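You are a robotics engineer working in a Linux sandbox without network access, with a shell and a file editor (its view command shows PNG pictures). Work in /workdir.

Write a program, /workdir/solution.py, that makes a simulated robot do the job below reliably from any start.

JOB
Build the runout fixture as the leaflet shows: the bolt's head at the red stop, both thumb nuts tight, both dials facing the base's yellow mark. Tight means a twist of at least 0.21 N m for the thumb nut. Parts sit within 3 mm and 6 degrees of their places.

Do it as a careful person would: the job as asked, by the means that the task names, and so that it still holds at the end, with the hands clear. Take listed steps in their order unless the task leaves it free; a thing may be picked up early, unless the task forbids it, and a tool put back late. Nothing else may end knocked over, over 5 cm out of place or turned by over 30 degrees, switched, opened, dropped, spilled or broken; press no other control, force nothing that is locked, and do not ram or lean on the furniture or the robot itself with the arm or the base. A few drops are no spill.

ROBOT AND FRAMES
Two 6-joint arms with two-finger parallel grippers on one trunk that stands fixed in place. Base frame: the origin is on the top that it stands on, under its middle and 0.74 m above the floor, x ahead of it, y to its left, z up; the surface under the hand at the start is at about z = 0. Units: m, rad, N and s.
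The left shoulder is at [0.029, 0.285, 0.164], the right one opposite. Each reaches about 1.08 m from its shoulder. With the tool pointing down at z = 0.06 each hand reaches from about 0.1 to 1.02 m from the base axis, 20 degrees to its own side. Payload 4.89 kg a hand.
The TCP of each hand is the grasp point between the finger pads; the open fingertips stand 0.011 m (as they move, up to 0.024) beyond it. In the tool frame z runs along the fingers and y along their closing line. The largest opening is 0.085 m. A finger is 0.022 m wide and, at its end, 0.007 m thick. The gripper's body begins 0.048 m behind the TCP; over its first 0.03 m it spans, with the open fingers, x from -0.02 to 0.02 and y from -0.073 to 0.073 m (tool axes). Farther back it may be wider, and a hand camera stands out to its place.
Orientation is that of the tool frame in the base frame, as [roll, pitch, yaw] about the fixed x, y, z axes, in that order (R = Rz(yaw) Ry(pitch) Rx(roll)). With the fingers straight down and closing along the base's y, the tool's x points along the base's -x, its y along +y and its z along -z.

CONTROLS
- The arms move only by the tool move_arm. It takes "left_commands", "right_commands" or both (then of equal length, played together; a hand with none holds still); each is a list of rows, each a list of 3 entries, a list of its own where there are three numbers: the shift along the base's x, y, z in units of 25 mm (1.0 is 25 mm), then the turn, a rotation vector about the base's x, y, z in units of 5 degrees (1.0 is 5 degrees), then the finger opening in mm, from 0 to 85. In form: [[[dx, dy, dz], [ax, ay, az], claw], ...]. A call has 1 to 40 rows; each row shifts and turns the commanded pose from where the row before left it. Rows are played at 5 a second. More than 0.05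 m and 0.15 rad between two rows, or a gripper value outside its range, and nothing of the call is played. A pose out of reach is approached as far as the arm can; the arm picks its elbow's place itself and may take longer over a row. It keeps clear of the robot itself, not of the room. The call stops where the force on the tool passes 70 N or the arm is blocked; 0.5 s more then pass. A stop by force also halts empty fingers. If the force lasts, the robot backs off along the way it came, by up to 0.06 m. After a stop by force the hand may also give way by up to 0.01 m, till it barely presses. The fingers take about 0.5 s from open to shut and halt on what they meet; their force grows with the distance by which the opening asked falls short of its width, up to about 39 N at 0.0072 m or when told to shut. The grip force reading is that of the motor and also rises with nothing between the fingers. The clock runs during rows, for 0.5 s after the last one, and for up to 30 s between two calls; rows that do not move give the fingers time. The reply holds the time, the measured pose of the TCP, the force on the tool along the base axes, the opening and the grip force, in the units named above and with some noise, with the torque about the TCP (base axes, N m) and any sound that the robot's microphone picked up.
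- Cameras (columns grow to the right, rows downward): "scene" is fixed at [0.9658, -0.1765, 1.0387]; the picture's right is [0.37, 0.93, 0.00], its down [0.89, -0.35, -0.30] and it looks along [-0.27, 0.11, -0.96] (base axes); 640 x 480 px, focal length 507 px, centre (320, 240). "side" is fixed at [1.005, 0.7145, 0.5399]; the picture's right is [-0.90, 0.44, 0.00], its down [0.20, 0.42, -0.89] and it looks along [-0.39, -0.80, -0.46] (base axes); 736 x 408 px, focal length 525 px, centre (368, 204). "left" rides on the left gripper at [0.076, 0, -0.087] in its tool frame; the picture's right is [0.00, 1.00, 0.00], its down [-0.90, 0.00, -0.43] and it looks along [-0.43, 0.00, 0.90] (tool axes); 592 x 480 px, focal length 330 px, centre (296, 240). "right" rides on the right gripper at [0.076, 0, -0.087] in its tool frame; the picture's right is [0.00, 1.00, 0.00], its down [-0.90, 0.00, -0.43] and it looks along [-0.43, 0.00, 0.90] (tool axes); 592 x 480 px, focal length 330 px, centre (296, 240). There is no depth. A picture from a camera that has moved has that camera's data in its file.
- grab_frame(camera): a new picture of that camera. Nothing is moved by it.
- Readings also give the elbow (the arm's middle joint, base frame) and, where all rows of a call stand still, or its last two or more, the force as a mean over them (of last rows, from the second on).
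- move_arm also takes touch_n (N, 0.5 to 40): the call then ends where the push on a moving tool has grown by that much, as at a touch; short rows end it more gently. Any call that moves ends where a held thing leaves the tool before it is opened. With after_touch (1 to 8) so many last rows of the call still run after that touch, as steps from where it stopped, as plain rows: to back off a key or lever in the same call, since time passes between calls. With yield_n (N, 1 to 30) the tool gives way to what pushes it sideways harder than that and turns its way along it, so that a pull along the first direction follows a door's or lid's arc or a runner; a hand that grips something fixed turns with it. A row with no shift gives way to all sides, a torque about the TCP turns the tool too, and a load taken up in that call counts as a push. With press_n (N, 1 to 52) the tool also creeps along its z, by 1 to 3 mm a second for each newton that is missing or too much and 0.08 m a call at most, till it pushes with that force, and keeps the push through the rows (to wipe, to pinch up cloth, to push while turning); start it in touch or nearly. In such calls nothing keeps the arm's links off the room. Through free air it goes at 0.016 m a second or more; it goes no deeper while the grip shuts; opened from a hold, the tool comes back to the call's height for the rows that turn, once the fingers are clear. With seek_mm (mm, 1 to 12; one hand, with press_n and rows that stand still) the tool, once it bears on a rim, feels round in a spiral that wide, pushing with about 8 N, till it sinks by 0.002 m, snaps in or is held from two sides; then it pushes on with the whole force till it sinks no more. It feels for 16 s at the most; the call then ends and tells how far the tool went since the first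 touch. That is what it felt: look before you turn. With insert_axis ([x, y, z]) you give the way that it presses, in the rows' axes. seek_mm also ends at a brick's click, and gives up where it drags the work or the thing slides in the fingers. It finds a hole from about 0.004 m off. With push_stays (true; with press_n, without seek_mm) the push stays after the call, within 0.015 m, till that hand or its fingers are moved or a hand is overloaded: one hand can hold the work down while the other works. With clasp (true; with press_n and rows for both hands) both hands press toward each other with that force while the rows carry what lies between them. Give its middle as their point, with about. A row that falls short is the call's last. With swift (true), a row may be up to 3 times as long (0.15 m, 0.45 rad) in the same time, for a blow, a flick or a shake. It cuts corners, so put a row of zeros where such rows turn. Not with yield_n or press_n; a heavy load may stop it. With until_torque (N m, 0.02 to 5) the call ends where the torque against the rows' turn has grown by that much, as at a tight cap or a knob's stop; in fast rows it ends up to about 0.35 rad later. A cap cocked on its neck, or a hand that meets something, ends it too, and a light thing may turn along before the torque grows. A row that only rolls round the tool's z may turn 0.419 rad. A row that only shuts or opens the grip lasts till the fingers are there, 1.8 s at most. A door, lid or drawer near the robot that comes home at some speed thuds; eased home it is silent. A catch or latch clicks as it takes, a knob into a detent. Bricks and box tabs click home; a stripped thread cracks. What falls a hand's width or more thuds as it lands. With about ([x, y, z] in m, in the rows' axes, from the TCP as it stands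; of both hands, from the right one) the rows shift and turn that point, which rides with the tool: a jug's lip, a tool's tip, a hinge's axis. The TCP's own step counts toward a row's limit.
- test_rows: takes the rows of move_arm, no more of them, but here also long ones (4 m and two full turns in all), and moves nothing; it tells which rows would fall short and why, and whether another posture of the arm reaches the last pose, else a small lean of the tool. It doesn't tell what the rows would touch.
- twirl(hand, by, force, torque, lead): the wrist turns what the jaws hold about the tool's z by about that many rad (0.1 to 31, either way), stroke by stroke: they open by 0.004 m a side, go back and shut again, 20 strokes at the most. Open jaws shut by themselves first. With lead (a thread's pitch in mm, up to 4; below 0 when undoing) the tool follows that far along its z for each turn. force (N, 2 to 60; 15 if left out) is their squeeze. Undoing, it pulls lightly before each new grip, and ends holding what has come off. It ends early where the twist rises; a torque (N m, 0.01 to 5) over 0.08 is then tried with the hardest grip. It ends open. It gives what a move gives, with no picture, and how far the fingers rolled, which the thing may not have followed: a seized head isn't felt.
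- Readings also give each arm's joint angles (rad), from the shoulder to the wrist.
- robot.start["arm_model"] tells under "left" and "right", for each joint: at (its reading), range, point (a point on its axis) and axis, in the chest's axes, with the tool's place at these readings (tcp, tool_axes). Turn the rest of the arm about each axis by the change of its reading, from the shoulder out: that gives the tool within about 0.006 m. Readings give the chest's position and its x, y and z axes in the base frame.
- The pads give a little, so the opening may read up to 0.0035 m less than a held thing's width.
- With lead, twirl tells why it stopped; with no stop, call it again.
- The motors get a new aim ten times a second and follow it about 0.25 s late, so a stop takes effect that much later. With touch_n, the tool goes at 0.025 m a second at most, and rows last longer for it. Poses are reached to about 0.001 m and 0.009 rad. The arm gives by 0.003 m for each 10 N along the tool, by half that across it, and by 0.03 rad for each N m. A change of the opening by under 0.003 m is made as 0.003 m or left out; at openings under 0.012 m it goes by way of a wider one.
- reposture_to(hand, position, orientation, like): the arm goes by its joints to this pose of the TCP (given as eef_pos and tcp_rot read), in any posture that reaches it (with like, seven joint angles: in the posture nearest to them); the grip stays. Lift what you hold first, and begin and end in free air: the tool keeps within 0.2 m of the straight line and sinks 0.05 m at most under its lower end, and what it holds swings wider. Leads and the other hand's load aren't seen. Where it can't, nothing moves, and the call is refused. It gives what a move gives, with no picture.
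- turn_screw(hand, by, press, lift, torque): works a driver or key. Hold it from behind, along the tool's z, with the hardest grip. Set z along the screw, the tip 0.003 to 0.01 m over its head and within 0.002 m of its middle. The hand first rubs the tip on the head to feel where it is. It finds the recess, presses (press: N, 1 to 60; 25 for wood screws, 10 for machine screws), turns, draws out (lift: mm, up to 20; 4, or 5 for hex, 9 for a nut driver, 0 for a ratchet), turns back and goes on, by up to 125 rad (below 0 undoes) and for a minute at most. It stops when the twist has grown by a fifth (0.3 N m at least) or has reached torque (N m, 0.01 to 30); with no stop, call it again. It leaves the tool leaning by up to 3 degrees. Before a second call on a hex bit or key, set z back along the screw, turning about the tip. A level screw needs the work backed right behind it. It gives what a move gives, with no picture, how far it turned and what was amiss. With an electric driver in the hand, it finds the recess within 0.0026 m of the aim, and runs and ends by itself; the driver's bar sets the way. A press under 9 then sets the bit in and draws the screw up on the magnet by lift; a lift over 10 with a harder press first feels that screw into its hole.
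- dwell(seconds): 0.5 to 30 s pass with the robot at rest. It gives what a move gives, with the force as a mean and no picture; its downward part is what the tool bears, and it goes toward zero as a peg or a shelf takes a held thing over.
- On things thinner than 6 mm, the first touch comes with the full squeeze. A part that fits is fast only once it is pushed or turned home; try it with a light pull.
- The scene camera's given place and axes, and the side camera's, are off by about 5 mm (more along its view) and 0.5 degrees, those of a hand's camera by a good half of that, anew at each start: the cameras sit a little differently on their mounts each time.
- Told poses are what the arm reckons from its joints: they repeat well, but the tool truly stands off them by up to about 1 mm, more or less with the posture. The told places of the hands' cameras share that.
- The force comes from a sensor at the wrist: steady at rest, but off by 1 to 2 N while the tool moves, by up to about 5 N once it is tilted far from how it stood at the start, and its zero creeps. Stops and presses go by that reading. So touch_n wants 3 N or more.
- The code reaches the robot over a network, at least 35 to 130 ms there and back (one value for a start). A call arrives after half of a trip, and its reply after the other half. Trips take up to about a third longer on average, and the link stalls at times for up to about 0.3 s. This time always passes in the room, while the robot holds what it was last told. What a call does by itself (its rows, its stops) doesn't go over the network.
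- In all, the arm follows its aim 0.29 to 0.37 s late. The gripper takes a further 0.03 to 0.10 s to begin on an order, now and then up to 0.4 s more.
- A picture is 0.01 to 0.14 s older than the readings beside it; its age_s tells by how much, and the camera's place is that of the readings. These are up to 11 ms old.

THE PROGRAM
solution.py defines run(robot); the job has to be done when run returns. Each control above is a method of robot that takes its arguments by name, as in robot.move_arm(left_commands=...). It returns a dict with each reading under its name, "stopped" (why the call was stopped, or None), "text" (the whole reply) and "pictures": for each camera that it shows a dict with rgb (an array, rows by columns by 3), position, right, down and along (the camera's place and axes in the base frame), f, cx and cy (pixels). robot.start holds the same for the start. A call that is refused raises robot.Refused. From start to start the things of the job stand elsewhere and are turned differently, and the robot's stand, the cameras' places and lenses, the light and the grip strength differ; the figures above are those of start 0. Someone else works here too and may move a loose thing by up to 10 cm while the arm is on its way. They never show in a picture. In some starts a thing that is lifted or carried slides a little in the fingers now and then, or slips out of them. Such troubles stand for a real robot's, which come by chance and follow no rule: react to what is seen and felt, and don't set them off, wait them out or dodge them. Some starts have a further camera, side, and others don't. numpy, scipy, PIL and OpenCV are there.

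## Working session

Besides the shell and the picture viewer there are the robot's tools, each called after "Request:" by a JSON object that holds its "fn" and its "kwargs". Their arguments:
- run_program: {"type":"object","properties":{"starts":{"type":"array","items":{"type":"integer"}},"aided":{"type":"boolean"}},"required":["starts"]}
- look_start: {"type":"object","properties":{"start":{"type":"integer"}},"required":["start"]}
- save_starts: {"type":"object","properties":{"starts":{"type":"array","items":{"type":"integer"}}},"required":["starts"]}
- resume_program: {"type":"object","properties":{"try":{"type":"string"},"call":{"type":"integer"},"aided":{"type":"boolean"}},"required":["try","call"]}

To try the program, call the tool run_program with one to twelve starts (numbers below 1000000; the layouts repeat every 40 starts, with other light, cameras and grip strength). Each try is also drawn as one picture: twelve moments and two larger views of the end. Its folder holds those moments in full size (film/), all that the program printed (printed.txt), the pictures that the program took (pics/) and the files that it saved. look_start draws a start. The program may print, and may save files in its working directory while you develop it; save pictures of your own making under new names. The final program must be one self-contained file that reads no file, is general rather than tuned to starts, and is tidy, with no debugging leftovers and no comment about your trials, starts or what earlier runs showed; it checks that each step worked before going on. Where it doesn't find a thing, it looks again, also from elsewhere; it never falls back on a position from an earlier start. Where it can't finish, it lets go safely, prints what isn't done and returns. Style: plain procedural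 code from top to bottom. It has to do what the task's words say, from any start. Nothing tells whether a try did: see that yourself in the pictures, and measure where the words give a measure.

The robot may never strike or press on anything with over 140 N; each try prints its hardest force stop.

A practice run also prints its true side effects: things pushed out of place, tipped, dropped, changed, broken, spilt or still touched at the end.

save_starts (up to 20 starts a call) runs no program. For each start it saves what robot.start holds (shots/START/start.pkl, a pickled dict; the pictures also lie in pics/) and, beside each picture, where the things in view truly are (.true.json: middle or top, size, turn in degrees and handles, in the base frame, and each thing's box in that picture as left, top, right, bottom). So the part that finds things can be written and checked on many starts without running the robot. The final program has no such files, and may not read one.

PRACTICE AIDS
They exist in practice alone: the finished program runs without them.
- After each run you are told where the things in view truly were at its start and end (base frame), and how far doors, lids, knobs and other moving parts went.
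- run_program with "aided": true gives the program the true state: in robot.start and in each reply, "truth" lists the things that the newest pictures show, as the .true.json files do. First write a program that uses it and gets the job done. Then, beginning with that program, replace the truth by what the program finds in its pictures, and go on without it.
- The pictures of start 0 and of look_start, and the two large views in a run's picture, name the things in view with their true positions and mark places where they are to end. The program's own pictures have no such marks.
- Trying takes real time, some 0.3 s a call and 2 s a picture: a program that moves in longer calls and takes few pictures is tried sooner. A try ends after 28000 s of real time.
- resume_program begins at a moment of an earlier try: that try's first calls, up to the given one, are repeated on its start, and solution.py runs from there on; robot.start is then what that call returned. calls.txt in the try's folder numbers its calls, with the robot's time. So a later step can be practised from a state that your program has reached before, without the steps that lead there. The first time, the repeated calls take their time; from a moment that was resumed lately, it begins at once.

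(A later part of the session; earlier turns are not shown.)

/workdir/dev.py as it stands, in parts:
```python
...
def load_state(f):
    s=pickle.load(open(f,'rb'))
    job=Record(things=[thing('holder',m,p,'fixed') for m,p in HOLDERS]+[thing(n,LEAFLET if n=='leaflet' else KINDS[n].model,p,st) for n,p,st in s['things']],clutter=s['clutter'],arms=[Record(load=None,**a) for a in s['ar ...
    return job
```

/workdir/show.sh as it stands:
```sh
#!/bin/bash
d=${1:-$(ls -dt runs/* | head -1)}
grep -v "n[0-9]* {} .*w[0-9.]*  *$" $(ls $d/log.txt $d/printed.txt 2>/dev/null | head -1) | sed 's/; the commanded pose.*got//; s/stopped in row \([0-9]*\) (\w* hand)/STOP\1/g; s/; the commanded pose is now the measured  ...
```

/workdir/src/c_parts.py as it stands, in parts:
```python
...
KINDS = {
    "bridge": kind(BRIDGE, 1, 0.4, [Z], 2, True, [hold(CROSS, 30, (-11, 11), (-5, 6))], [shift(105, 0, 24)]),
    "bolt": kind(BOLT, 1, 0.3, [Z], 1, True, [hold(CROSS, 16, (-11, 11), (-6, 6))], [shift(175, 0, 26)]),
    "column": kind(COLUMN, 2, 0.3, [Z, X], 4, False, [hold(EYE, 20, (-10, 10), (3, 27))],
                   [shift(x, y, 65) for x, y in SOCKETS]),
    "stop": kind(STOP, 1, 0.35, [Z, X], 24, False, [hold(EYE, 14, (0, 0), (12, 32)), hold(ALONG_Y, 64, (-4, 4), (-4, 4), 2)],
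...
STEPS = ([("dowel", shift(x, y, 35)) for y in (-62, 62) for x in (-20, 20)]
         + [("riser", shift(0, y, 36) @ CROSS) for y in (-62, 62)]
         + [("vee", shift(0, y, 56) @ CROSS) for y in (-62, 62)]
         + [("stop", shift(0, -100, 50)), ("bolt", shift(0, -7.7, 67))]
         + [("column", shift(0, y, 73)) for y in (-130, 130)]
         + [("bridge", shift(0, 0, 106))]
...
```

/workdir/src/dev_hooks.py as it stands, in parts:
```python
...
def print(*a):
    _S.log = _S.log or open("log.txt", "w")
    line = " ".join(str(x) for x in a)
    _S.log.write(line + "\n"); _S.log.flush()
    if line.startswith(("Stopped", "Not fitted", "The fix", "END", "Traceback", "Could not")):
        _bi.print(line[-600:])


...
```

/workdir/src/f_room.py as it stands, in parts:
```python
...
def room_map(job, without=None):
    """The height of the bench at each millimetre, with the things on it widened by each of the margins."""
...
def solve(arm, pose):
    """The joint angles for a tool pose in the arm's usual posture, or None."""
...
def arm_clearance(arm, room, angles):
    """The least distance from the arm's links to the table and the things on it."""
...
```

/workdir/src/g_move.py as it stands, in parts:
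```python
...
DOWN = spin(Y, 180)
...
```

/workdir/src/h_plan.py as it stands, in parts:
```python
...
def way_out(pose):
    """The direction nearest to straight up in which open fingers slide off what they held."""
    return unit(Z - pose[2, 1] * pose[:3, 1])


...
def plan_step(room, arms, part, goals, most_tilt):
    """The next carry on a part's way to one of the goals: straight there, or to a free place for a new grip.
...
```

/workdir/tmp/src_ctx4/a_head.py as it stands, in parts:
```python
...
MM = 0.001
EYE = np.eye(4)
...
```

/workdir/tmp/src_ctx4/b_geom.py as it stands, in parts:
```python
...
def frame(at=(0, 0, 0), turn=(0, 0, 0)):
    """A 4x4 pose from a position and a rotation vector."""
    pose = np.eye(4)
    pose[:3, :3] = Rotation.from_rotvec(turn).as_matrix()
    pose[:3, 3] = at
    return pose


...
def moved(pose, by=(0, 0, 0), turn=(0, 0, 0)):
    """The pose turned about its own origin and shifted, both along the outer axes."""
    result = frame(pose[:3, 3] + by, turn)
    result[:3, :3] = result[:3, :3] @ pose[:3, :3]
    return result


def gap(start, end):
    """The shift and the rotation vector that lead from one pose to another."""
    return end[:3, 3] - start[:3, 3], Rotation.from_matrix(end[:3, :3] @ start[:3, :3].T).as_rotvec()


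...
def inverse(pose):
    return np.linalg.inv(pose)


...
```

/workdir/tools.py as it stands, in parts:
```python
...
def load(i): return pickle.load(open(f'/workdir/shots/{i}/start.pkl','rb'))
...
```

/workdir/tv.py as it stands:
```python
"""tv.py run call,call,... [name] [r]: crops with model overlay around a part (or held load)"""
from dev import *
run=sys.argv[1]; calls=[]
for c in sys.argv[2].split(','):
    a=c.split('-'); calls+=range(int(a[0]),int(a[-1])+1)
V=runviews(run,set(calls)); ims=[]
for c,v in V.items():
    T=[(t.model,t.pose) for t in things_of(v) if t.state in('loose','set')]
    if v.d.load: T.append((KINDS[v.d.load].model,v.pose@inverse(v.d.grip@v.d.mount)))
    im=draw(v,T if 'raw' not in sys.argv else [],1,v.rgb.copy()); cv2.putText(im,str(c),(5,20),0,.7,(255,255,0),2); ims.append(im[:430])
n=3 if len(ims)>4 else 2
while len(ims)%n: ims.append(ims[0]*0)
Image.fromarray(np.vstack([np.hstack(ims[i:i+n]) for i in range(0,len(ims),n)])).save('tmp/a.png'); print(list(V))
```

```bash
cd /workdir && sed -n 138,160p runs/019_start0/log.txt | cut -c1-330; echo; grep -h "'press_n': 16, 'yield_n'" runs/019_start*/log.txt | awk '{print}' | sed 's/.*at\[/at[/' | tr -s ' ' | cut -c1-120 | awk -F'err' '{print $2}' | sort -t'F' -k2 | head -90
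```

```text
  #240 t406 pushed dowel at[20.8 61.9 76.3] d[ 0.8 -0.1  0.1] r[-0.3  0.1  0.1] s36.00
  #241 t407 r n4 {} at[18.1 60.1 85.6] err[ -2.7  -1.8 -15.7] F[-0.1  0.2 -0.1] T[-4. -2. -1.] g0.1 w28.0  right joints allow a turn about the tool's z of: [1.396, -4.538]
  #242 t407 glance dowel at[20.5 62.  36.2] d[0.5 0.  1.1] r[-2.9 -1.1 -0.5] s0.34
CHECKPOINT call 242 done 4 t407 cpu121 missing []
  #248 t416 located stop at[ -34.9 -261.5   42. ] d[0.  0.3 0. ] r[-0.  -0.  -4.5] s0.62
  #248 t416 located riser at[  30.3 -269.9   16. ] d[ 0.4 -0.3 -0. ] r[-0. -0.  0.] s0.66
plan riser right True 1.1 0.0 0.0 64 80 78 [ 0.  0. 14.]
  #250 t419 glance riser at[  30.4 -269.8   15.3] d[ 0.1  0.1 -0.7] r[-0.3  0.8 -0.1] s0.67
  #251 t421 r n5 {'touch_n': 6} at[  30.5 -270.3   29.5] err[ 0.2 -0.4 -0.8] F[ 0.   0.4 -0.2] T[-7.  1.  2.] g0.0 w80.5  
  #256 t430 slide 0.64 riser at[-0.   0.  13.6] d[-0.1  0.   0.2] r[0. 0. 0.] s0.64
  #256 t430 slide 0.64 riser at[-0.1  0.  13.7] d[-0.2  0.   0.3] r[ 0.  -0.3  0. ] s0.64
  #257 t432 r n9 {'touch_n': 4} at[ -0.2 -61.   69.9] err[-0.2  0.9 23.5] F[-0.1  1.4 -1.5] T[ 0. -1. -3.] g38.4 w64.0 stopped in row 5 (right hand): the force on the tool changed by as much as was asked; the commanded pose now lies on the row's line, as far along as the tool got 
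  #257 t432 lowered riser at[ -0.2 -61.   69.9] d[-0.2  0.9 20.5] r[ 0.2 -0.1 -0.1] s22.00
  #258 t434 r n8 {'press_n': 16, 'yield_n': 1.5, 'insert_axis': [0, 0, -1]} at[  0.2 -60.6  49.3] err[  0.4   0.4 -20.6] F[-1.   0.1  1.8] T[-6. 13. -1.] g38.9 w64.0 stopped in row 8 (right hand): the force on the tool passed its limit at 114 N (the readings are from after the stop); the commanded pose is now the measured one 
  #258 t434 pressed riser at[  0.2 -60.6  49.3] d[ 0.2  1.3 -0.1] r[ 0.1 -0.9 -0.1] s0.00
  #261 t438 glance riser at[  0.2 -60.9  34.7] d[-0.2 -0.2 -1.2] r[-1.6  3.1  1.6] s0.63
CHECKPOINT call 261 done 5 t438 cpu123 missing []
  #267 t446 located riser at[ 228.8 -279.7   12.9] d[ 0.6  0.2 -0.3] r[ 0.3  0.1 -0.1] s0.62
plan riser right True 1.1 12.0 0.0 30 44 46 [ 0. -0. 20.]
  #269 t449 glance riser at[ 229.2 -279.1   11.2] d[ 0.4  0.7 -1.7] r[ 0.4 -1.4 -0.3] s0.63
  #270 t450 r n4 {'touch_n': 6} at[ 233.2 -279.5   32.5] err[ 0.1 -0.1  0.1] F[-0.1  0.4  0.4] T[-5. -5.  4.] g0.0 w44.8  
  #275 t458 slide 0.63 riser at[ 0.4  0.  19.2] d[ 0.4  0.  -0.6] r[0. 0. 0.] s0.65
  #275 t458 slide 0.63 riser at[ 0.1  0.  19.6] d[ 0.1  0.  -0.2] r[ 0.  -0.3  0. ] s0.65

[ -0.6 -0.1 -20.4] F[ 0. -0.2 0. ] T[-3. 1. -2.] g36.2 w30.1 
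[ 0.1 0.1 -2.8] F[ 0. -0.2 14.5] T[-14. 7. -2.] g34.0 w11.9 
[ 0.2 -0.4 -3.7] F[ 0. -1. 14.4] T[ 12. -12. 0.] g36.0 w12.0 
[ 0.1 -0.1 -3.3] F[ 0.1 0.3 14.1] T[-4. 3. 2.] g39.1 w11.9 
[ 0.4 0.1 -16. ] F[ 0.1 1.7 15.3] T[-7. -4. 0.] g39.0 w18.9 
[ 0.3 -0.1 -5.3] F[ 0.2 -0.2 14.9] T[3. 1. 1.] g32.0 w11.9 
[ 0. 0.4 -10.2] F[ 0.2 1.9 15.1] T[-5. -2. -2.] g30.8 w14.0 
[-0.2 -0.5 -3.2] F[ 0.3 -0.8 13.8] T[13. 1. 1.] g36.2 w12.2 
[ 1.1 -1.5 -1.8] F[ 0.3 0.3 12.3] T[ 33. -20. -18.] g30.9 w52.5 
[-0.3 0.1 -8. ] F[ 0.5 -0.7 12.2] T[ 0. -41. 0.] g31.0 w63.9 
[ 1. -0.2 -9.2] F[ 0.5 -1. 12.5] T[ 8. 18. 4.] g35.9 w30.1 
[ 0. -0.1 -2.9] F[ 0.6 0.1 14.8] T[14. 7. 0.] g31.8 w11.9 
[ 0.2 0.3 -8.2] F[ 0.6 0.3 11.4] T[ 8. 8. -11.] g31.6 w63.9 
[-0.1 -1.7 -0.3] F[ 0.7 -4.2 13.3] T[11. 15. 14.] g31.5 w54.1 
[ 0. -0.2 -4.3] F[ 0.8 0.3 12. ] T[12. -2. 2.] g35.4 w12.0 
[-0.2 -0.5 -8.1] F[ 1. -0.5 11.3] T[-6. 27. -1.] g34.0 w30.0 
[ 0.1 0.3 -4.1] F[ 1.2 0.7 15.1] T[-9. 1. -2.] g33.6 w11.9 
[-0.1 0.1 -0.1] F[ 1.2 1.4 16. ] T[ 2. 36. 1.] g38.7 w19.9 
[ 0.3 -0.2 -19.9] F[ 1.4 0.5 11.2] T[-16. 16. 5.] g38.7 w30.1 
[ -0.1 -0.2 -17.3] F[ 1.5 -2.6 5.5] T[28. 23. 29.] g30.5 w53.6 
[ 0.7 -0.2 -2.5] F[ 1.6 -1.5 15.3] T[10. 17. -3.] g32.6 w11.6 
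[ -0.6 0.3 -15.7] F[ 1.7 -1.3 -0.3] T[14. 1. -2.] g38.5 w52.2 
[-0.1 -1.1 -0.2] F[ 1.8 -4.5 14.2] T[27. 14. 19.] g30.6 w53.6 
[ 0.3 -0.3 -8. ] F[ 1.9 -1.3 11.4] T[-8. -8. 2.] g35.6 w30.0 
[ 1.5 0.6 -0.8] F[ 3.2 -2.2 10.4] T[-14. 2. -1.] g32.8 w52.8 
[ 0.1 0. -16.6] F[ 3.4 -2.3 4.5] T[10. 25. 31.] g30.8 w53.6 
[ 1.7 0.5 -16.8] F[ 5.6 -3.9 13.7] T[25. 1. 28.] g30.4 w53.6 
[ 0.4 0. -0.2] F[-0.2 1.5 15.6] T[-11. 9. -1.] g39.0 w27.3 
[ 0.5 0. -14.5] F[-0.3 -0.1 10.3] T[ 2. 18. -8.] g35.7 w52.8 
[ 0.1 -0.1 -3.2] F[-0.3 0. 14.5] T[ 1. -3. 2.] g39.0 w11.9 
[ 0.6 -0.1 -2.6] F[-0.3 0.8 14.4] T[11. 0. 1.] g30.8 w12.0 
[ 0.2 -0.1 -5.6] F[-0.4 -1.3 15.5] T[ 2. 11. 1.] g31.7 w11.9 
[ 0.2 0.1 -0.1] F[-0.4 2.3 17.5] T[8. 3. 3.] g38.6 w27.3 
[ 0.3 0.4 -4.8] F[-0.6 -1.8 15. ] T[ 6. 2. -1.] g35.8 w11.5 
[ 0.6 -0.1 -8.9] F[-0.7 -0.2 12.3] T[-5. 36. -7.] g33.9 w64.0 
[ 0.2 0.1 -3.5] F[-0.8 -0.7 13.2] T[2. 1. 1.] g30.6 w12.0 
[-0.1 0. -2.9] F[-0.8 -1.9 17.7] T[-7. 5. 1.] g39.2 w11.9 
[ 0. -0.1 -8.3] F[-0.9 -2.4 15.6] T[-9. 37. 15.] g38.5 w64.0 
[ 0.1 0.2 -7.8] F[-1. -0.1 12.8] T[11. -4. 0.] g30.4 w29.9 
[ 0.3 0.3 -10.2] F[-1. -2.1 16.3] T[-3. 5. -1.] g36.1 w13.7 
[ -1.4 0.2 -24.4] F[-1. -2.2 -1.5] T[15. 16. -8.] g35.6 w54.1 
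[ 0. -0.6 -16.8] F[-1. -3. 15.5] T[37. -1. 7.] g33.9 w53.5 
[ 0.4 0.4 -20.6] F[-1. 0.1 1.8] T[-6. 13. -1.] g38.9 w64.0 stopped in row 8 (right hand): the for
[-0.3 0.1 -4.4] F[-1. 1.8 12.4] T[-7. 1. 2.] g38.7 w11.9 
[-0.2 -0.2 -0.1] F[-1.1 -1.1 14.2] T[ 7. 3. -2.] g36.3 w12.2 
[ 0.1 0. -3.4] F[-1.1 0.5 15.5] T[-15. 5. 7.] g33.4 w11.9 
[ 0.3 -0.2 -3.6] F[-1.2 -0.3 16. ] T[-10. -2. 0.] g30.4 w12.0 
[ 0.6 0.1 -2.8] F[-1.2 -0.6 16.1] T[-11. 7. 1.] g30.5 w12.0 
[ 0. 0. -4.] F[-1.3 0.6 14.3] T[ 0. -2. 0.] g34.1 w11.9 
[ 0.2 0.2 -20.4] F[-1.3 0.9 14.3] T[-14. 1. -3.] g36.0 w30.0 
[-0.5 -0.6 -6.9] F[-1.4 -1.6 13.1] T[ 5. 12. 2.] g36.0 w12.0 
[ 0.2 0.1 -4.3] F[-1.4 0.8 14.1] T[2. 5. 1.] g35.8 w12.0 
[ 0.1 -0.2 -5.3] F[-1.5 -2.2 15.8] T[ 0. 15. 0.] g35.5 w11.5 
[ 0.3 -0.2 -0.2] F[-1.5 0.3 17. ] T[16. 2. 6.] g35.8 w25.6 
[ 0. -0.7 -16.3] F[-1.7 -1.4 15.8] T[44. 25. 22.] g31.1 w54.1 
[ 0.2 -0.1 -0.1] F[-1.7 0.2 16.1] T[ 1. -4. 2.] g33.7 w25.7 
[ -0.3 -0.1 -15.8] F[-1.8 0.5 10. ] T[22. 24. 17.] g30.9 w54.1 
[ 0. 1.5 -16.3] F[-1.9 -0.7 14.4] T[-26. -5. -4.] g34.0 w50.8 
[ -0.1 -0.2 -10.7] F[-1.9 0.1 15.6] T[-9. 8. -1.] g34.2 w13.9 
[ -0.2 -0.4 -15.9] F[-1.9 1.8 15.5] T[12. 38. 25.] g31.3 w52.0 
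[ 0.5 -0.1 -20.8] F[-2.2 -1. 15.3] T[-24. 14. 4.] g31.8 w29.9 
[ 0.3 0.1 -0.2] F[-2.2 2. 16.4] T[ 6. -18. 2.] g35.3 w27.6 
[ -0.1 -0.2 -16. ] F[-2.4 -0.2 16.4] T[36. 25. 27.] g30.9 w53.6 
[ 0.2 0.2 -20.8] F[-2.8 0.4 15.6] T[-33. 25. 1.] g34.2 w30.0 
[ 0. -0.5 -17.2] F[-3. -1.1 16.9] T[34. 22. 19.] g30.8 w53.6 
[ 0.9 0.5 -20.9] F[-3.1 -0.1 14.1] T[-29. -16. -5.] g33.3 w64.0 
[ -1.2 -0.9 -17.3] F[-3.5 4.2 22.8] T[47. 30. 25.] g39.1 w53.6 
[ 0.2 0.1 -20.7] F[-3.7 -0.5 16. ] T[-9. 11. -5.] g30.7 w29.9 
[ 1.5 -0.2 -16.7] F[-4.6 1.3 15. ] T[4. 1. 0.] g35.3 w53.6 
[ 0.4 0. -20.2] F[-5.3 -3. 22.8] T[18. 21. 3.] g35.7 w30.1 
[-0.6 0.8 -9.1] F[0.4 0.5 8.6] T[ 2. 13. 3.] g38.7 w30.1 
[ 0.2 1.6 -20.6] F[2.5 2.5 1.4] T[29. 1. 2.] g35.6 w52.8 
```

```bash
cd /workdir && ./show.sh runs/019_start2 260 | sed -n '160,182p;203,230p'; ls runs/019_start2 runs/019_start2/film | head -60
```

```text
 #277 t437 glance vee at[ 35.7 -397.3 13.4] d[ 0.2 -0.3 -0.6] r[-1.8 -0.6 0.1] s0.60
 #278 t439 r n8 {'touch_n': 6} at[ 35.8 -397.1 20.9] err[ 0.2 -0.1 -0.2] F[0.8 0.1 0.2] T[-2. 14. -2.] g0.0 w80.2 
 #283 t447 slide 0.55 vee at[-0.5 0. 7.6] d[-0.5 0. 0.7] r[0. 0. 0.] s0.57
 #283 t447 slide 0.55 vee at[-0.5 0. 7.6] d[-0.4 0. 0.7] r[0. 0.2 0. ] s0.57
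 #284 t449 r n6 {'touch_n': 4} at[ 0.6 -61.7 70.6] err[ 0.6 0.3 10.7] F[-0.7 0. -3.9] T[ 1. -7. -1.] g31.4 w63.9 STOP6: touch 
 #284 t449 lowered vee at[ 0.6 -61.7 70.6] d[0.6 0.3 7.7] r[ 0.3 -0.1 0. ] s10.00
 #285 t451 r n8 {'press_n': 16, 'yield_n': 1.5} at[ 0.8 -61.4 62.4] err[ 0.2 0.3 -8.2] F[ 0.6 0.3 11.4] T[ 8. 8. -11.] g31.6 w63.9 
 #285 t451 pressed vee at[ 0.8 -61.4 62.4] d[ 0.8 0.6 -0.5] r[ 0.3 0.1 -0.1] s0.00
 #287 t455 r n5 {} at[ -0.1 -62.9 95.4] err[-0.9 -1.5 -7. ] F[ 0.8 -0.2 0. ] T[-1. 14. -2.] g0.0 w78.9 
 #288 t455 glance vee at[ -0. -61.3 55.5] d[-0.8 0.1 -0. ] r[-0.6 0.4 -0.3] s0.61
CHECKPOINT call 288 done 7 t455 cpu96 missing []
 #294 t465 located vee at[ 254.2 -155.8 15. ] d[-0.5 -0.1 0. ] r[0. 0. 0.1] s0.62
plan vee right False 5.9 45.0 45.0 64 80 80 [ 2. 0. 12.]
Trying again: the right arm cannot reach there.
 (at #294 t465)
 #301 t474 located vee at[ 254.4 -155.6 15. ] d[ 0.2 0.1 -0. ] r[-0. -0. -0.] s0.64
plan vee right False 5.9 45.0 45.0 64 80 80 [ 2. 0. 12.]
Trying again: the right arm cannot reach there.
 (at #301 t474)
 #308 t483 located vee at[ 254.3 -155.6 15. ] d[-0.1 0. 0. ] r[ 0. -0. 0.2] s0.63
plan vee right False 5.9 45.0 45.0 64 80 80 [ 2. 0. 12.]
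Trying again: the right arm cannot reach there.
 (at #308 t483)
 #350 t539 located vee at[ 254.5 -155.6 15. ] d[0.2 0.1 0. ] r[ 0. -0. -0.1] s0.63
plan vee right False 5.9 45.0 45.0 64 80 80 [ 2. 0. 12.]
Trying again: the right arm cannot reach there.
 (at #350 t539)
Stopped: dev: too many setbacks.
TRUE dowel pin [-20.2 62.2 35.8] 1 57
TRUE dowel pin [19.8 62.2 35.8] 179 -124
TRUE dowel pin [ 19.8 -61.8 35.8] 0 61
TRUE dowel pin [-20.2 -61.8 35.8] 1 -174
TRUE riser block [-0.2 62.2 36.8] 0 90
TRUE vee block [ -0.2 -61.8 56.8] 0 90
TRUE riser block [ 0.8 -61.8 36.8] 0 90
TRUE vee block [ 254.8 -154.8 15.8] 90 14
TRUE end stop [ -35.2 -261.8 42.8] 0 90
TRUE long test bolt [175.8 0.2 26.8] 90 180
TRUE gauge bridge [104.8 0.2 24.8] 0 90
TRUE square column [169.8 197.2 65.8] 0 90
TRUE thick washer [169.8 265.2 20.8] 0 90
TRUE square column [ 99.8 197.2 65.8] 0 90
TRUE thick washer [ 99.8 265.2 20.8] 0 90
TRUE dial gauge [-14.2 225.2 65.8] 0 15
Not fitted: vee, stop, bolt, column, column, bridge, washer, washer, nut, nut, dial, dial.
END call 353 t546 cpu113 setbacks 9 mem 738 cores 2
runs/019_start2:
calls.txt
film
film.png
log.txt
pics
printed.txt
solution.py
state115.pkl
state140.pkl
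state163.pkl
state188.pkl
state206.pkl
state230.pkl
state248.pkl
state269.pkl
state288.pkl
state77.pkl
state96.pkl
views.pkl

runs/019_start2/film:
00_0s.png
01_23s.png
02_47s.png
03_74s.png
04_99s.png
05_162s.png
06_204s.png
07_254s.png
08_316s.png
09_392s.png
10_486s.png
11_546s.png
```

View /workdir/runs/019_start2/film.png

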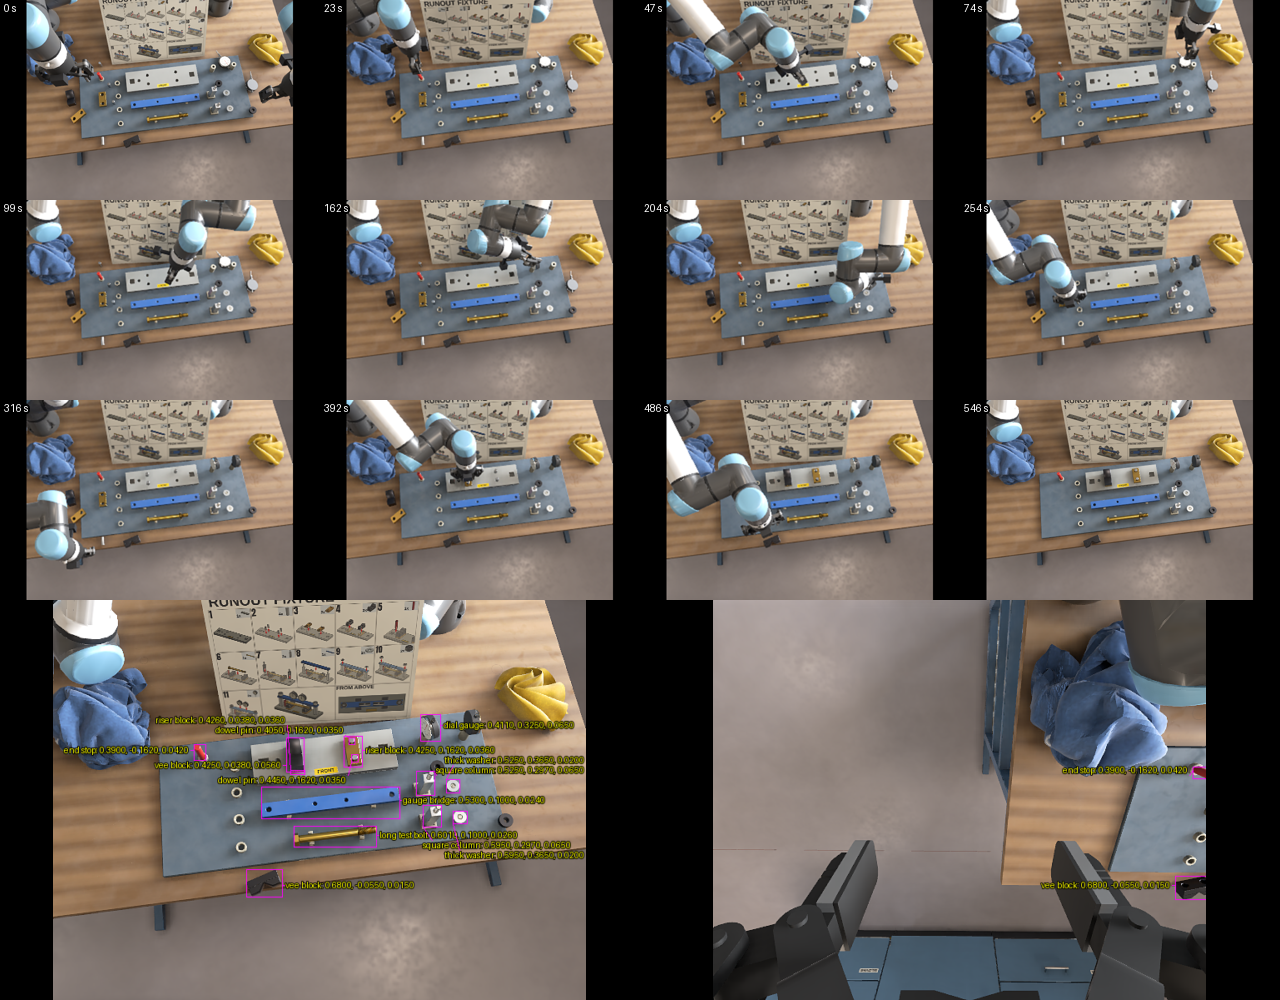

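```bash
cd /workdir && cat > t22.py <<'E'
from dev import *
for s in (0,4,2,8,14,19):
    f=sorted(glob.glob(f'runs/019_start{s}/state*.pkl'),key=lambda f:int(f.split('state')[-1][:-4]))[-1]
    job=load_state(f); room=room_map(job); lf=[t for t in job.things if t.name=='leaflet'][0]
    print(s,'leaflet',lf.pose[:3,3]*1000,np.degrees(gap(EYE,lf.pose)[1]),'base',job.arms[0].bench[:3,3]*1000,'clutter top',job.clutter[job.clutter[:,1]<0,2].max() if (job.clutter[:,1]<0).any() else None)
    for arm in job.arms:
        poses=[inverse(arm.bench) @ frame([0.3, y * arm.side, 0.42]) @ DOWN for y in (0.6, 0.55, 0.5, 0.45, 0.4,.3)]
        print('  ',arm.name,[(round(solve(arm,p)[0],1),round(arm_clearance(arm,room,solve(arm,p))*1000)) for p in poses], 'chest',arm.chest[:3,3]*1000, arm.points[1]*1000)
E
python t22.py; python - <<'E'
import json
T=json.load(open('/workdir/shots/2/pics/000_scene.true.json')) if __import__('os').path.exists('/workdir/shots/2/pics/000_scene.true.json') else None
print(T if T is None else str(T)[:600])
E
ls shots/2 shots/2/pics
```

```text
0 leaflet [-97.9   7.9   0. ] [ 0.  -0.9 -4.4] base [475.2 -50.1  -0.8] clutter top 0.05
   right [(np.float64(-1.1), 32), (np.float64(-1.0), 34), (np.float64(-0.9), 43), (np.float64(-0.7), 60), (np.float64(-0.5), 80), (np.float64(-0.1), 83)] chest [ -0.3  -0.2 164. ] [  47.6 -282.6    0. ]
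   left [(np.float64(-1.1), 83), (np.float64(-1.0), 83), (np.float64(-0.9), 83), (np.float64(-0.7), 83), (np.float64(-0.5), 83), (np.float64(-0.1), 83)] chest [ -0.3  -0.2 164. ] [ 29.4 285.4   0. ]
4 leaflet [-99.6  11.7   0. ] [-0.  -0.1  5. ] base [475.5  50.1  -0.1] clutter top 0.14
   right [(np.float64(-1.1), 75), (np.float64(-1.0), 80), (np.float64(-0.9), 82), (np.float64(-0.7), 82), (np.float64(-0.5), 82), (np.float64(-0.1), 82)] chest [  0.1  -0.2 163.9] [  57. -282.    0.]
   left [(np.float64(-1.1), 20), (np.float64(-1.0), 23), (np.float64(-0.9), 36), (np.float64(-0.7), 54), (np.float64(-0.5), 76), (np.float64(-0.1), 82)] chest [  0.1  -0.2 163.9] [ 49.4 282.4   0. ]
2 leaflet [-91.8  -0.1   0. ] [-0.   0.3 -4.3] base [425.2  99.8  -0.8] clutter top 0.14
   right [(np.float64(-1.1), 50), (np.float64(-1.0), 50), (np.float64(-0.9), 52), (np.float64(-0.7), 59), (np.float64(-0.5), 73), (np.float64(-0.1), 83)] chest [ -0.   -0.  164.2] [  32.2 -284.8    0. ]
   left [(np.float64(-1.1), -8), (np.float64(-1.0), 5), (np.float64(-0.9), 22), (np.float64(-0.7), 44), (np.float64(-0.5), 67), (np.float64(-0.1), 83)] chest [ -0.   -0.  164.2] [ 94.1 286.3   0. ]
8 leaflet [-94.8  -8.1   0. ] [0.  0.  0.6] base [ 474.9 -100.2   -0.7] clutter top 0.14
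   right [(np.float64(-1.1), 26), (np.float64(-1.0), 40), (np.float64(-0.9), 56), (np.float64(-0.7), 76), (np.float64(-0.5), 83), (np.float64(-0.1), 83)] chest [  0.    0.  164.1] [  52.5 -282.2    0. ]
   left [(np.float64(-1.1), 83), (np.float64(-1.0), 83), (np.float64(-0.9), 83), (np.float64(-0.7), 83), (np.float64(-0.5), 83), (np.float64(-0.1), 83)] chest [  0.    0.  164.1] [ 21.8 287.4   0. ]
14 leaflet [-75.6   0.2   0. ] [0.  0.4 0.1] base [425.1 -99.9  -0.2] clutter top 0.14
   right [(np.float64(-1.1), -3), (np.float64(-1.0), 11), (np.float64(-0.9), 29), (np.float64(-0.7), 50), (np.float64(-0.5), 71), (np.float64(-0.1), 82)] chest [ -0.2  -0.1 164.2] [  91.8 -285.7    0. ]
   left [(np.float64(-1.1), 83), (np.float64(-1.0), 83), (np.float64(-0.9), 83), (np.float64(-0.7), 83), (np.float64(-0.5), 83), (np.float64(-0.1), 83)] chest [ -0.2  -0.1 164.2] [ 16.7 289.    0. ]
19 leaflet [-89.2  14.6   0. ] [-0.  -0.2  2.2] base [474.8 -49.8  -0.6] clutter top 0.14
   right [(np.float64(-1.1), 51), (np.float64(-1.0), 57), (np.float64(-0.9), 69), (np.float64(-0.7), 83), (np.float64(-0.5), 83), (np.float64(-0.1), 83)] chest [  0.1   0.  163.9] [  88.8 -285.     0. ]
   left [(np.float64(-1.1), 82), (np.float64(-1.0), 82), (np.float64(-0.9), 82), (np.float64(-0.7), 82), (np.float64(-0.5), 82), (np.float64(-0.1), 82)] chest [  0.1   0.  163.9] [ 17.3 288.8   0. ]
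{'time_s': 0.0, 'things': [{'name': 'dowel pin', 'centre': [0.321, -0.162, 0.017], 'size': [0.012, 0.012, 0.034], 'yaw': 60.0, 'tilt': 0, 'foot_top_z': [0.0, 0.034], 'box': [172, 148, 183, 161]}, {'name': 'dowel pin', 'centre': [0.66, -0.175, 0.006], 'size': [0.012, 0.012, 0.034], 'yaw': -90.0, 'tilt': 90, 'foot_top_z': [-0.002, 0.014], 'box': [179, 328, 187, 349]}, {'name': 'dowel pin', 'centre': [0.509, -0.115, 0.027], 'size': [0.012, 0.012, 0.034], 'yaw': 66.0, 'tilt': 0, 'foot_top_z': [0.01, 0.044], 'box': [204, 240, 214, 252]}, {'name': 'dowel pin', 'centre': [0.429, -0.128, 0.027], 'size
shots/2:
pics
start.pkl

shots/2/pics:
000_left.json
000_left.png
000_left.true.json
000_right.json
000_right.png
000_right.true.json
000_scene.json
000_scene.png
000_scene.true.json
000_side.json
000_side.png
000_side.true.json
```

View /workdir/runs/019_start2/film/11_546s.png

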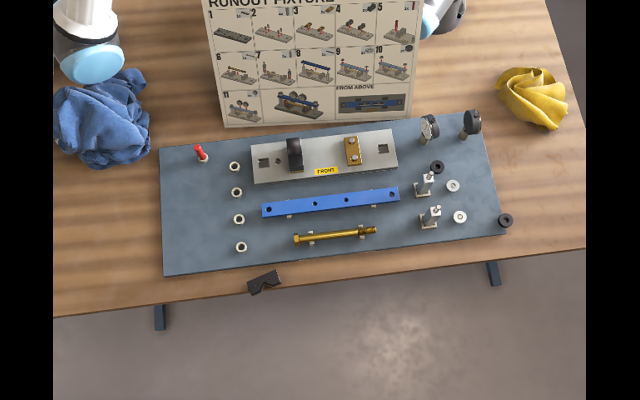

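```bash
cd /workdir && cat > t23.py <<'E'
from dev import *
job=load_state('runs/019_start2/state288.pkl')
part=[t for t in job.things if t.name=='vee' and t.state=='loose'][0]
G=[STEPS[7][1]@t for t in KINDS['vee'].turns]
p=plan_step(room_map(job,part),job.arms,part,G,0); g=p.start@p.grip; arm=p.arm
print(p.cost,g[:3,3]*1000,g[:3,2],g[:3,0])
np.set_printoptions(precision=2)
for d in (0,10,20,30,50,80,150): print(d,solve(arm,moved(g,d*MM*way_out(g))))
print(arm.ranges.T)
E
python t23.py; ./show.sh runs/019_start14 230 | sed -n '3,125p'
```

```text
6.069343730102557 [ 264.4 -152.7   22.1] [-0.7 -0.2 -0.7] [-0.7 -0.2  0.7]
0 None
10 None
20 None
30 None
50 None
80 None
150 None
[[-2.97 -1.66  0.    0.03 -1.15 -2.97 -3.05]
 [ 2.97  1.95  0.    2.86  4.76  2.97  3.05]]
 #77 t105 found bridge at[105. 0. 24.] d[0. 0. 0.] r[0. 0. 0.] s0.69 up[0. 0. 1.]
 #77 t105 found dowel at[ -5. -195.1 27. ] d[0. 0. 0.] r[0. 0. 0.] s0.54 up[0. 0. 1.]
 #77 t105 found stop at[ -35.2 -262. 42. ] d[0. 0. 0.] r[0. 0. 0.] s0.61 up[-0. 0. 1.]
 #77 t105 found washer at[170. 264.7 20. ] d[0. 0. 0.] r[0. 0. 0.] s0.63 up[-0. -0. 1.]
 #77 t105 found column at[100. 196.6 65. ] d[0. 0. 0.] r[0. 0. 0.] s0.51 up[-0. -0. 1.]
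 #77 t105 found column at[169.7 197. 65. ] d[0. 0. 0.] r[0. 0. 0.] s0.51 up[0. 0. 1.]
 #77 t105 found bolt at[175.5 -0.3 26. ] d[0. 0. 0.] r[0. 0. 0.] s0.49 up[0. 0. 1.]
 #77 t105 found nut at[233.8 351. 8. ] d[0. 0. 0.] r[0. 0. 0.] s0.66 up[-0. -0. 1.]
 #77 t105 found vee at[ 206.8 -325.1 24. ] d[0. 0. 0.] r[0. 0. 0.] s0.60 up[0. 0. 1.]
 #77 t105 found dowel at[ 178.8 -228.1 27. ] d[0. 0. 0.] r[0. 0. 0.] s0.54 up[0. 0. 1.]
 #77 t105 found riser at[ 59.8 -262.1 16. ] d[0. 0. 0.] r[0. 0. 0.] s0.66 up[ 0. -0. 1.]
 #77 t105 found dowel at[ 80. -215.1 27. ] d[0. 0. 0.] r[0. 0. 0.] s0.53 up[0. 0. 1.]
 #77 t105 found vee at[ 23.7 -410.9 14. ] d[0. 0. 0.] r[0. 0. 0.] s0.58 up[ 0. -0. 1.]
 #77 t105 found riser at[ -51. -319.1 16. ] d[0. 0. 0.] r[0. 0. 0.] s0.65 up[0. 0. 1.]
 #77 t105 found dowel at[ 230.9 -262.1 17. ] d[0. 0. 0.] r[0. 0. 0.] s0.52 up[0. 0. 1.]
 #77 t105 found nut at[ 75.1 338. 18. ] d[0. 0. 0.] r[0. 0. 0.] s0.58 up[-0. -0. 1.]
 #77 t105 found dial at[ 52.9 421. 9.5] d[0. 0. 0.] r[0. 0. 0.] s0.47 up[-1. -0. 0.]
 #77 t105 found dial at[114.2 260.7 28.5] d[0. 0. 0.] r[0. 0. 0.] s0.46 up[-0.9 0.3 0.2]
CHECKPOINT call 77 done 0 t105 cpu55 missing ['washer']
 #83 t145 located washer at[169.8 265.2 20. ] d[-0.2 0.5 0. ] r[ 0. -0. -2.1] s0.59
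 #83 t145 located column at[ 99.6 196.7 65. ] d[-0.3 0.1 0. ] r[ 0. -0. -4.3] s0.47
 #83 t145 located dial at[114.4 260.2 28.4] d[ 0.2 -0.4 -0.1] r[0.8 1.2 0.6] s0.43
plan dial left True 2.3 24.0 52.0 54 70 70 [ 0. 0. 12.]
 #85 t151 glance dial at[115.2 259.1 27.8] d[ 0.7 -1.1 -0.6] r[ 0.7 -1.6 -1.1] s0.49
 #86 t154 l n8 {'touch_n': 6} at[111.7 264.8 40.1] err[-0.3 0.2 0.4] F[ 0.9 0.1 -0.8] T[-5. 11. -2.] g0.2 w70.4 
 #91 t162 slide 0.60 dial at[ 0. 0. 13.1] d[-0.1 0. 0.1] r[0. 0. 0.] s0.61
 #91 t162 slide 0.60 dial at[ 0.1 0. 13.1] d[-0. 0. 0.1] r[-0. 0.1 0. ] s0.61
 #92 t166 l n13 {'touch_n': 4} at[-14.3 215.4 89.6] err[0. 0.7 3.1] F[-2.1 1.2 1. ] T[ -5. -18. -17.] g35.6 w54.1 STOP13: touch 
 #92 t166 lowered dial at[-14.3 215.4 89.6] d[0. 0.7 0.1] r[-0.1 0.1 -0.1] s36.00
 #95 t170 glance dial at[-14.6 225.5 80.4] d[ 0.4 -0.1 -1.2] r[ 1. -1.3 -1.7] s0.50
CHECKPOINT call 95 done 0 t170 cpu65 missing ['washer']
 #101 t180 located dial at[ 52.4 420.7 9.5] d[-0.5 -0.3 0. ] r[ 0. -0. 0.2] s0.45
plan dial left True 2.9 45.0 45.0 54 70 70 [ 6. -0. 14.]
 #103 t185 glance dial at[ 51.8 419.8 9. ] d[-0.6 -0.9 -0.5] r[-1.2 0.4 -0.2] s0.40
 #104 t187 l n6 {'touch_n': 6} at[ 54.4 425.6 23.6] err[-0.6 -0.4 -0.3] F[ 0.4 -1.7 0.1] T[17. 5. -5.] g0.1 w70.1 
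 #109 t198 slide 0.18 dial at[11. -0. 11.9] d[ 5. 0. -2.1] r[0. 0. 0.] s0.35
 #109 t198 slide 0.35 dial at[ 2.5 -0. 23.1] d[-3.6 0. 9.1] r[-0. -1.2 -0. ] s0.40
 #111 t200 slide 0.33 dial at[11.5 -0. 11.3] d[ 0.5 0. -0.6] r[0. 0. 0.] s0.34
 #111 t200 slide 0.33 dial at[ 2.8 -0. 22.7] d[-8.2 0. 10.8] r[ 0. -1.1 -0. ] s0.40
 #112 t202 l n13 {'touch_n': 4} at[-19.5 299.4 123.1] err[-0.3 0. 43.9] F[-0.7 0.4 -1. ] T[ 2. -17. -11.] g31.3 w52.8 STOP4: touch 
 #112 t202 lowered dial at[-19.5 299.4 123.1] d[-0.3 0. 40.9] r[-0.1 0. -0. ] s36.00
 #113 t204 l n8 {'press_n': 16, 'yield_n': 1.5} at[-18.4 297.9 121.3] err[ 1.1 -1.5 -1.8] F[ 0.3 0.3 12.3] T[ 33. -20. -18.] g30.9 w52.5 
 #113 t204 pressed dial at[-18.4 297.9 121.3] d[ 0.8 -1.5 39.1] r[ 1.9 -0.7 -0.5] s0.00
 #114 t211 l n2 {'press_n': 16, 'seek_mm': 5} at[-20.5 297. 102.6] err[ -2.1 -0.9 -18.7] F[-1.5 0.8 0.3] T[ 3. -9. -9.] g30.7 w51.8 STOP2: sank went: [-0.0022, -0.0008, -0.0187] STOP2: sank
 #114 t211 sought dial at[-20.5 297. 102.6] d[-1.3 -2.4 20.4] r[-1.4 0.7 0.4] s0.00
 #115 t217 l n2 {'press_n': 16, 'seek_mm': 5} at[-24.6 295.6 85.2] err[ -4.1 -1.3 -17.4] F[-1. 0.5 0.9] T[ 1. -12. -8.] g29.8 w51.8 STOP2: sank went: [-0.0041, -0.0012, -0.0174] STOP2: sank
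 #115 t217 sought dial at[-24.6 295.6 85.2] d[-5.4 -3.7 3. ] r[-0.2 1.6 1. ] s0.00
 #123 t227 located dial at[-21.6 313.7 84.3] d[-0.9 2.3 -0.1] r[4.5 1.7 1. ] s0.10
Trying again: the dial is not where it was.
 (at #123 t227)
 #136 t248 found dial at[ 1.8 346.7 35.5] d[0. 0. 0.] r[0. 0. 0.] s0.46 up[-0.6 -0.5 -0.6]
CHECKPOINT call 136 done 0 t248 cpu97 missing ['washer']
 #142 t287 located dial at[ 1.2 347.1 36. ] d[-0.6 0.4 0.5] r[0.4 0.2 0.4] s0.42
plan dial left False 5.9 33.0 23.0 54 70 70 [ 6. 0. 14.]
 #144 t305 glance dial at[ 1.5 346.5 35.5] d[ 0.3 -0.6 -0.5] r[-0.5 0. -0.4] s0.43
 #145 t308 l n9 {'touch_n': 6} at[ 3.8 358.9 46.4] err[ 0.3 -0.1 0.6] F[ 0.9 -1.2 -0.9] T[ 6. 12. -1.] g0.1 w70.4 
 #150 t317 slide 0.21 dial at[ 8.3 0. 19.4] d[2.4 0. 4.6] r[0. 0. 0.] s0.32
 #150 t317 slide 0.32 dial at[ 7.5 0. 21.1] d[1.7 0. 6.4] r[-0. -2.3 -0. ] s0.43
 #152 t320 slide 0.44 dial at[ 7.5 0. 21.2] d[-0.1 0. 0.1] r[0. 0. 0.] s0.44
 #152 t320 slide 0.44 dial at[ 7.5 0. 21.2] d[-0.1 0. 0.1] r[-0. -0. -0.] s0.44
 #153 t322 l n3 {'touch_n': 4} at[133.9 317.7 42.3] err[ 0.3 -0.4 3.3] F[ 0.4 -0.5 -0.6] T[1. 7. 5.] g35.8 w49.9 STOP3: touch 
 #153 t322 lowered dial at[133.9 317.7 42.3] d[ 0.3 -0.4 0.3] r[0.3 0. 0. ] s-0.00
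 #156 t325 glance dial at[133.9 317.8 19. ] d[-0.1 0.1 -0.8] r[0.6 1.7 0.9] s0.41
CHECKPOINT call 156 done 0 t325 cpu130 missing ['washer']
 #162 t333 located nut at[ 75.3 337.6 18. ] d[ 0.2 -0.4 -0. ] r[ 0. -0. 5.5] s0.49
 #162 t333 located dial at[133.4 318.5 19.5] d[-0.6 0.8 -0.3] r[-0.3 -0. -1.3] s0.44
plan dial left True 3.1 30.0 60.0 54 70 70 [-6. 0. 14.]
 #164 t337 glance dial at[133.5 319. 18.3] d[ 0.1 0.5 -1.2] r[-0.7 -0.8 0.6] s0.39
 #165 t339 l n7 {'touch_n': 6} at[134.4 316.8 34.8] err[ 0. 0. -0.2] F[-1.2 0. 0.5] T[ -2. -16. -7.] g0.0 w70.4 
 #170 t348 slide 0.25 dial at[-5.3 0. 15.7] d[0.4 0. 1.4] r[0. 0. 0.] s0.39
 #170 t348 slide 0.39 dial at[-5.8 0. 16.4] d[0. 0. 2.1] r[ 0. -1. 0.] s0.40
 #172 t350 slide 0.39 dial at[-5.4 0. 15.7] d[-0. 0. -0.] r[0. 0. 0.] s0.39
 #172 t350 slide 0.39 dial at[-5.5 0. 15.8] d[-0.2 0. 0.1] r[ 0. -1.3 0. ] s0.40
 #173 t352 l n13 {'touch_n': 4} at[-10.8 330.8 120.7] err[-0.1 0. 38.9] F[ 0.9 -3. -0.6] T[ 5. 3. -3.] g32.4 w52.8 STOP5: touch 
 #173 t352 lowered dial at[-10.8 330.8 120.7] d[-0.1 0. 35.9] r[-0.1 -0.1 -0. ] s36.00
 #174 t355 l n8 {'press_n': 16, 'yield_n': 1.5} at[ -9.3 331.4 119.9] err[ 1.5 0.6 -0.8] F[ 3.2 -2.2 10.4] T[-14. 2. -1.] g32.8 w52.8 
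 #174 t355 pressed dial at[ -9.3 331.4 119.9] d[ 1.4 0.6 35.1] r[-1.2 0.6 -0.1] s0.00
 #175 t364 l n2 {'press_n': 16, 'seek_mm': 5} at[ -9.9 328.7 99.4] err[ -0.6 -2.7 -20.5] F[-0.4 -2.7 0.2] T[ 8. 13. -4.] g30.2 w51.8 STOP2: sank went: [-0.0007, -0.0027, -0.0209] STOP2: sank
 #175 t364 sought dial at[ -9.9 328.7 99.4] d[ 0.9 -2.1 14.6] r[ 0.9 2.8 -1.8] s0.00
 #176 t371 l n2 {'press_n': 16, 'seek_mm': 5} at[-12.9 328.6 78.2] err[ -3. -0.1 -21.2] F[-0.5 -2.9 0.6] T[15. 8. -5.] g34.6 w50.6 STOP2: sank went: [-0.0031, -0.0004, -0.021] STOP2: sank
 #176 t371 sought dial at[-12.9 328.6 78.2] d[-2.1 -2.2 -6.6] r[-0.5 4.5 -1.8] s0.00
 #184 t384 located dial at[-18.9 313.8 74.6] d[-1. 0.8 -0.8] r[ -13.9 3. -177.6] s0.06
Trying again: the dial is not where it was.
 (at #184 t384)
 #197 t405 found dial at[-114.2 269.1 9.5] d[0. 0. 0.] r[0. 0. 0.] s0.43 up[ 1. 0. -0.]
CHECKPOINT call 197 done 0 t405 cpu148 missing ['washer']
 #203 t430 located dial at[-113.5 269.3 9.5] d[ 0.7 0.2 -0. ] r[ 0. -0. 2.7] s0.45
plan dial left False 4.9 0.0 0.0 54 68 70 [-9. -0. 12.]
 #205 t438 glance dial at[-113.6 268.8 7.9] d[-0.1 -0.5 -1.6] r[-1.3 -0.4 -0.6] s0.42
 #206 t440 l n6 {'touch_n': 6} at[-119.7 275.7 21.7] err[-0.4 -0.4 -0.2] F[ 0.2 -0.7 -0.2] T[11. 3. 3.] g0.1 w67.5 
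 #211 t449 slide 0.20 dial at[-10.3 -0. 21.2] d[-1.2 0. 8.8] r[0. 0. 0.] s0.50
 #211 t449 slide 0.50 dial at[-9.2 -0. 20. ] d[-0.2 0. 7.7] r[ 0. 1.2 -0. ] s0.54
 #213 t451 slide 0.49 dial at[-10.3 0. 21.2] d[-0. 0. 0.] r[0. 0. 0.] s0.49
 #213 t451 slide 0.49 dial at[-9.3 0. 20.1] d[ 1. 0. -1.1] r[-0. 1.2 -0. ] s0.53
 #214 t453 l n3 {'touch_n': 4} at[126.8 325.4 40.4] err[0.3 0.2 2.7] F[ 0.4 -0.2 -1.4] T[4. 9. 1.] g35.5 w51.8 STOP3: touch 
 #214 t453 lowered dial at[126.8 325.4 40.4] d[ 0.3 0.2 -0.3] r[ 0.2 -0.1 0.2] s-0.00
 #217 t456 glance dial at[133.3 319. 18.6] d[-0.8 0.8 -0.6] r[2.7 1.8 0.6] s0.42
CHECKPOINT call 217 done 0 t456 cpu159 missing ['washer']
 #223 t464 located nut at[ 75.1 337.8 18. ] d[-0.2 0.2 0. ] r[-0. -0. -2.9] s0.48
 #223 t464 located dial at[133.1 319. 17. ] d[-1. 0.8 -2.2] r[0. 5.4 2.7] s0.42
plan dial left True 4.1 41.0 52.0 54 70 70 [-9. 0. 19.]
 #225 t469 glance dial at[132.4 318.8 15.7] d[-0.7 -0.2 -1.3] r[-0.2 -1.8 -0.6] s0.45
 #226 t471 l n5 {'touch_n': 6} at[137.8 315.3 37.5] err[0.3 0.2 0. ] F[-1.4 -0.4 0.5] T[ 1. -20. -10.] g0.0 w70.1 
 #231 t481 slide 0.40 dial at[-14.8 0. 25.9] d[-5.8 0. 6.5] r[0. 0. 0.] s0.45
 #231 t481 slide 0.40 dial at[-14.7 0. 24.7] d[-5.7 0. 5.4] r[-0. -7.9 0. ] s0.48
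 #232 t483 l n13 {'touch_n': 4} at[-10.8 334.5 121.2] err[-1.2 -0.7 38. ] F[-0.1 -2.2 -2.4] T[12. 13. -6.] g36.0 w54.1 STOP5: touch 
 #232 t483 lowered dial at[-10.8 334.5 121.2] d[-1.2 -0.7 35. ] r[ 0.4 0.1 -0.1] s36.00
 #233 t486 l n8 {'press_n': 16, 'yield_n': 1.5} at[-12.2 334.7 96.8] err[ -1.4 0.2 -24.4] F[-1. -2.2 -1.5] T[15. 16. -8.] g35.6 w54.1 
 #233 t486 pressed dial at[-12.2 334.7 96.8] d[-2.6 -0.5 10.6] r[-0.1 0.1 -0.2] s0.00
 #241 t497 located dial at[-17.8 315. 94. ] d[-0.1 0.5 1.9] r[-0. 1.4 0.6] s0.17
Trying again: the dial is not where it was.
 (at #241 t497)
 #254 t517 found dial at[-15.1 315.7 81.5] d[0. 0. 0.] r[0. 0. 0.] s0.42 up[-0. -0. 1.]
 #254 t517 found washer at[104.2 263.6 19.2] d[0. 0. 0.] r[-0. -0. -0.] s0.48 up[-0.6 -0. 0.8]
CHECKPOINT call 254 done 0 t517 cpu180 missing []
 #261 t543 located stop at[ -35.2 -262.2 42. ] d[-0. -0.3 0. ] r[-0. -0. -0.3] s0.56
 #261 t543 located dowel at[ -5.2 -195.1 27. ] d[-0.2 0. 0. ] r[-0. 0. -2.1] s0.49
plan dowel right True 0.3 0.0 0.0 12 28 28 [ 0. 0. 21.]
 #263 t546 glance dowel at[ -5.3 -195.1 28. ] d[-0.1 0. 1. ] r[ 0.4 -1.4 -0.2] s0.49
 #264 t548 r n7 {'touch_n': 6} at[ -5.2 -195.4 48.2] err[ 0.1 -0.3 0.2] F[-0.3 -0.9 0.6] T[13. -4. -2.] g0.1 w28.2 
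 #269 t554 slide 0.48 dowel at[-0.3 0. 21.5] d[-0.3 0. 0.3] r[0. 0. 0.] s0.49
 #269 t554 slide 0.48 dowel at[-3.4 0. 24.1] d[-3.4 0. 2.9] r[ 0. -3.2 0. ] s0.50
 #270 t556 r n6 {'touch_n': 4} at[-19.7 -61.8 66.1] err[ 0.3 0.2 12.9] F[ 0. -0.9 1.8] T[10. 1. -1.] g35.6 w12.2 STOP5: touch 
```

```bash
cd /workdir && python tv.py 019_start14 106,109,111,167,170,172,228,231,208
```

```text
[106, 109, 111, 167, 170, 172, 208, 228, 231]
```

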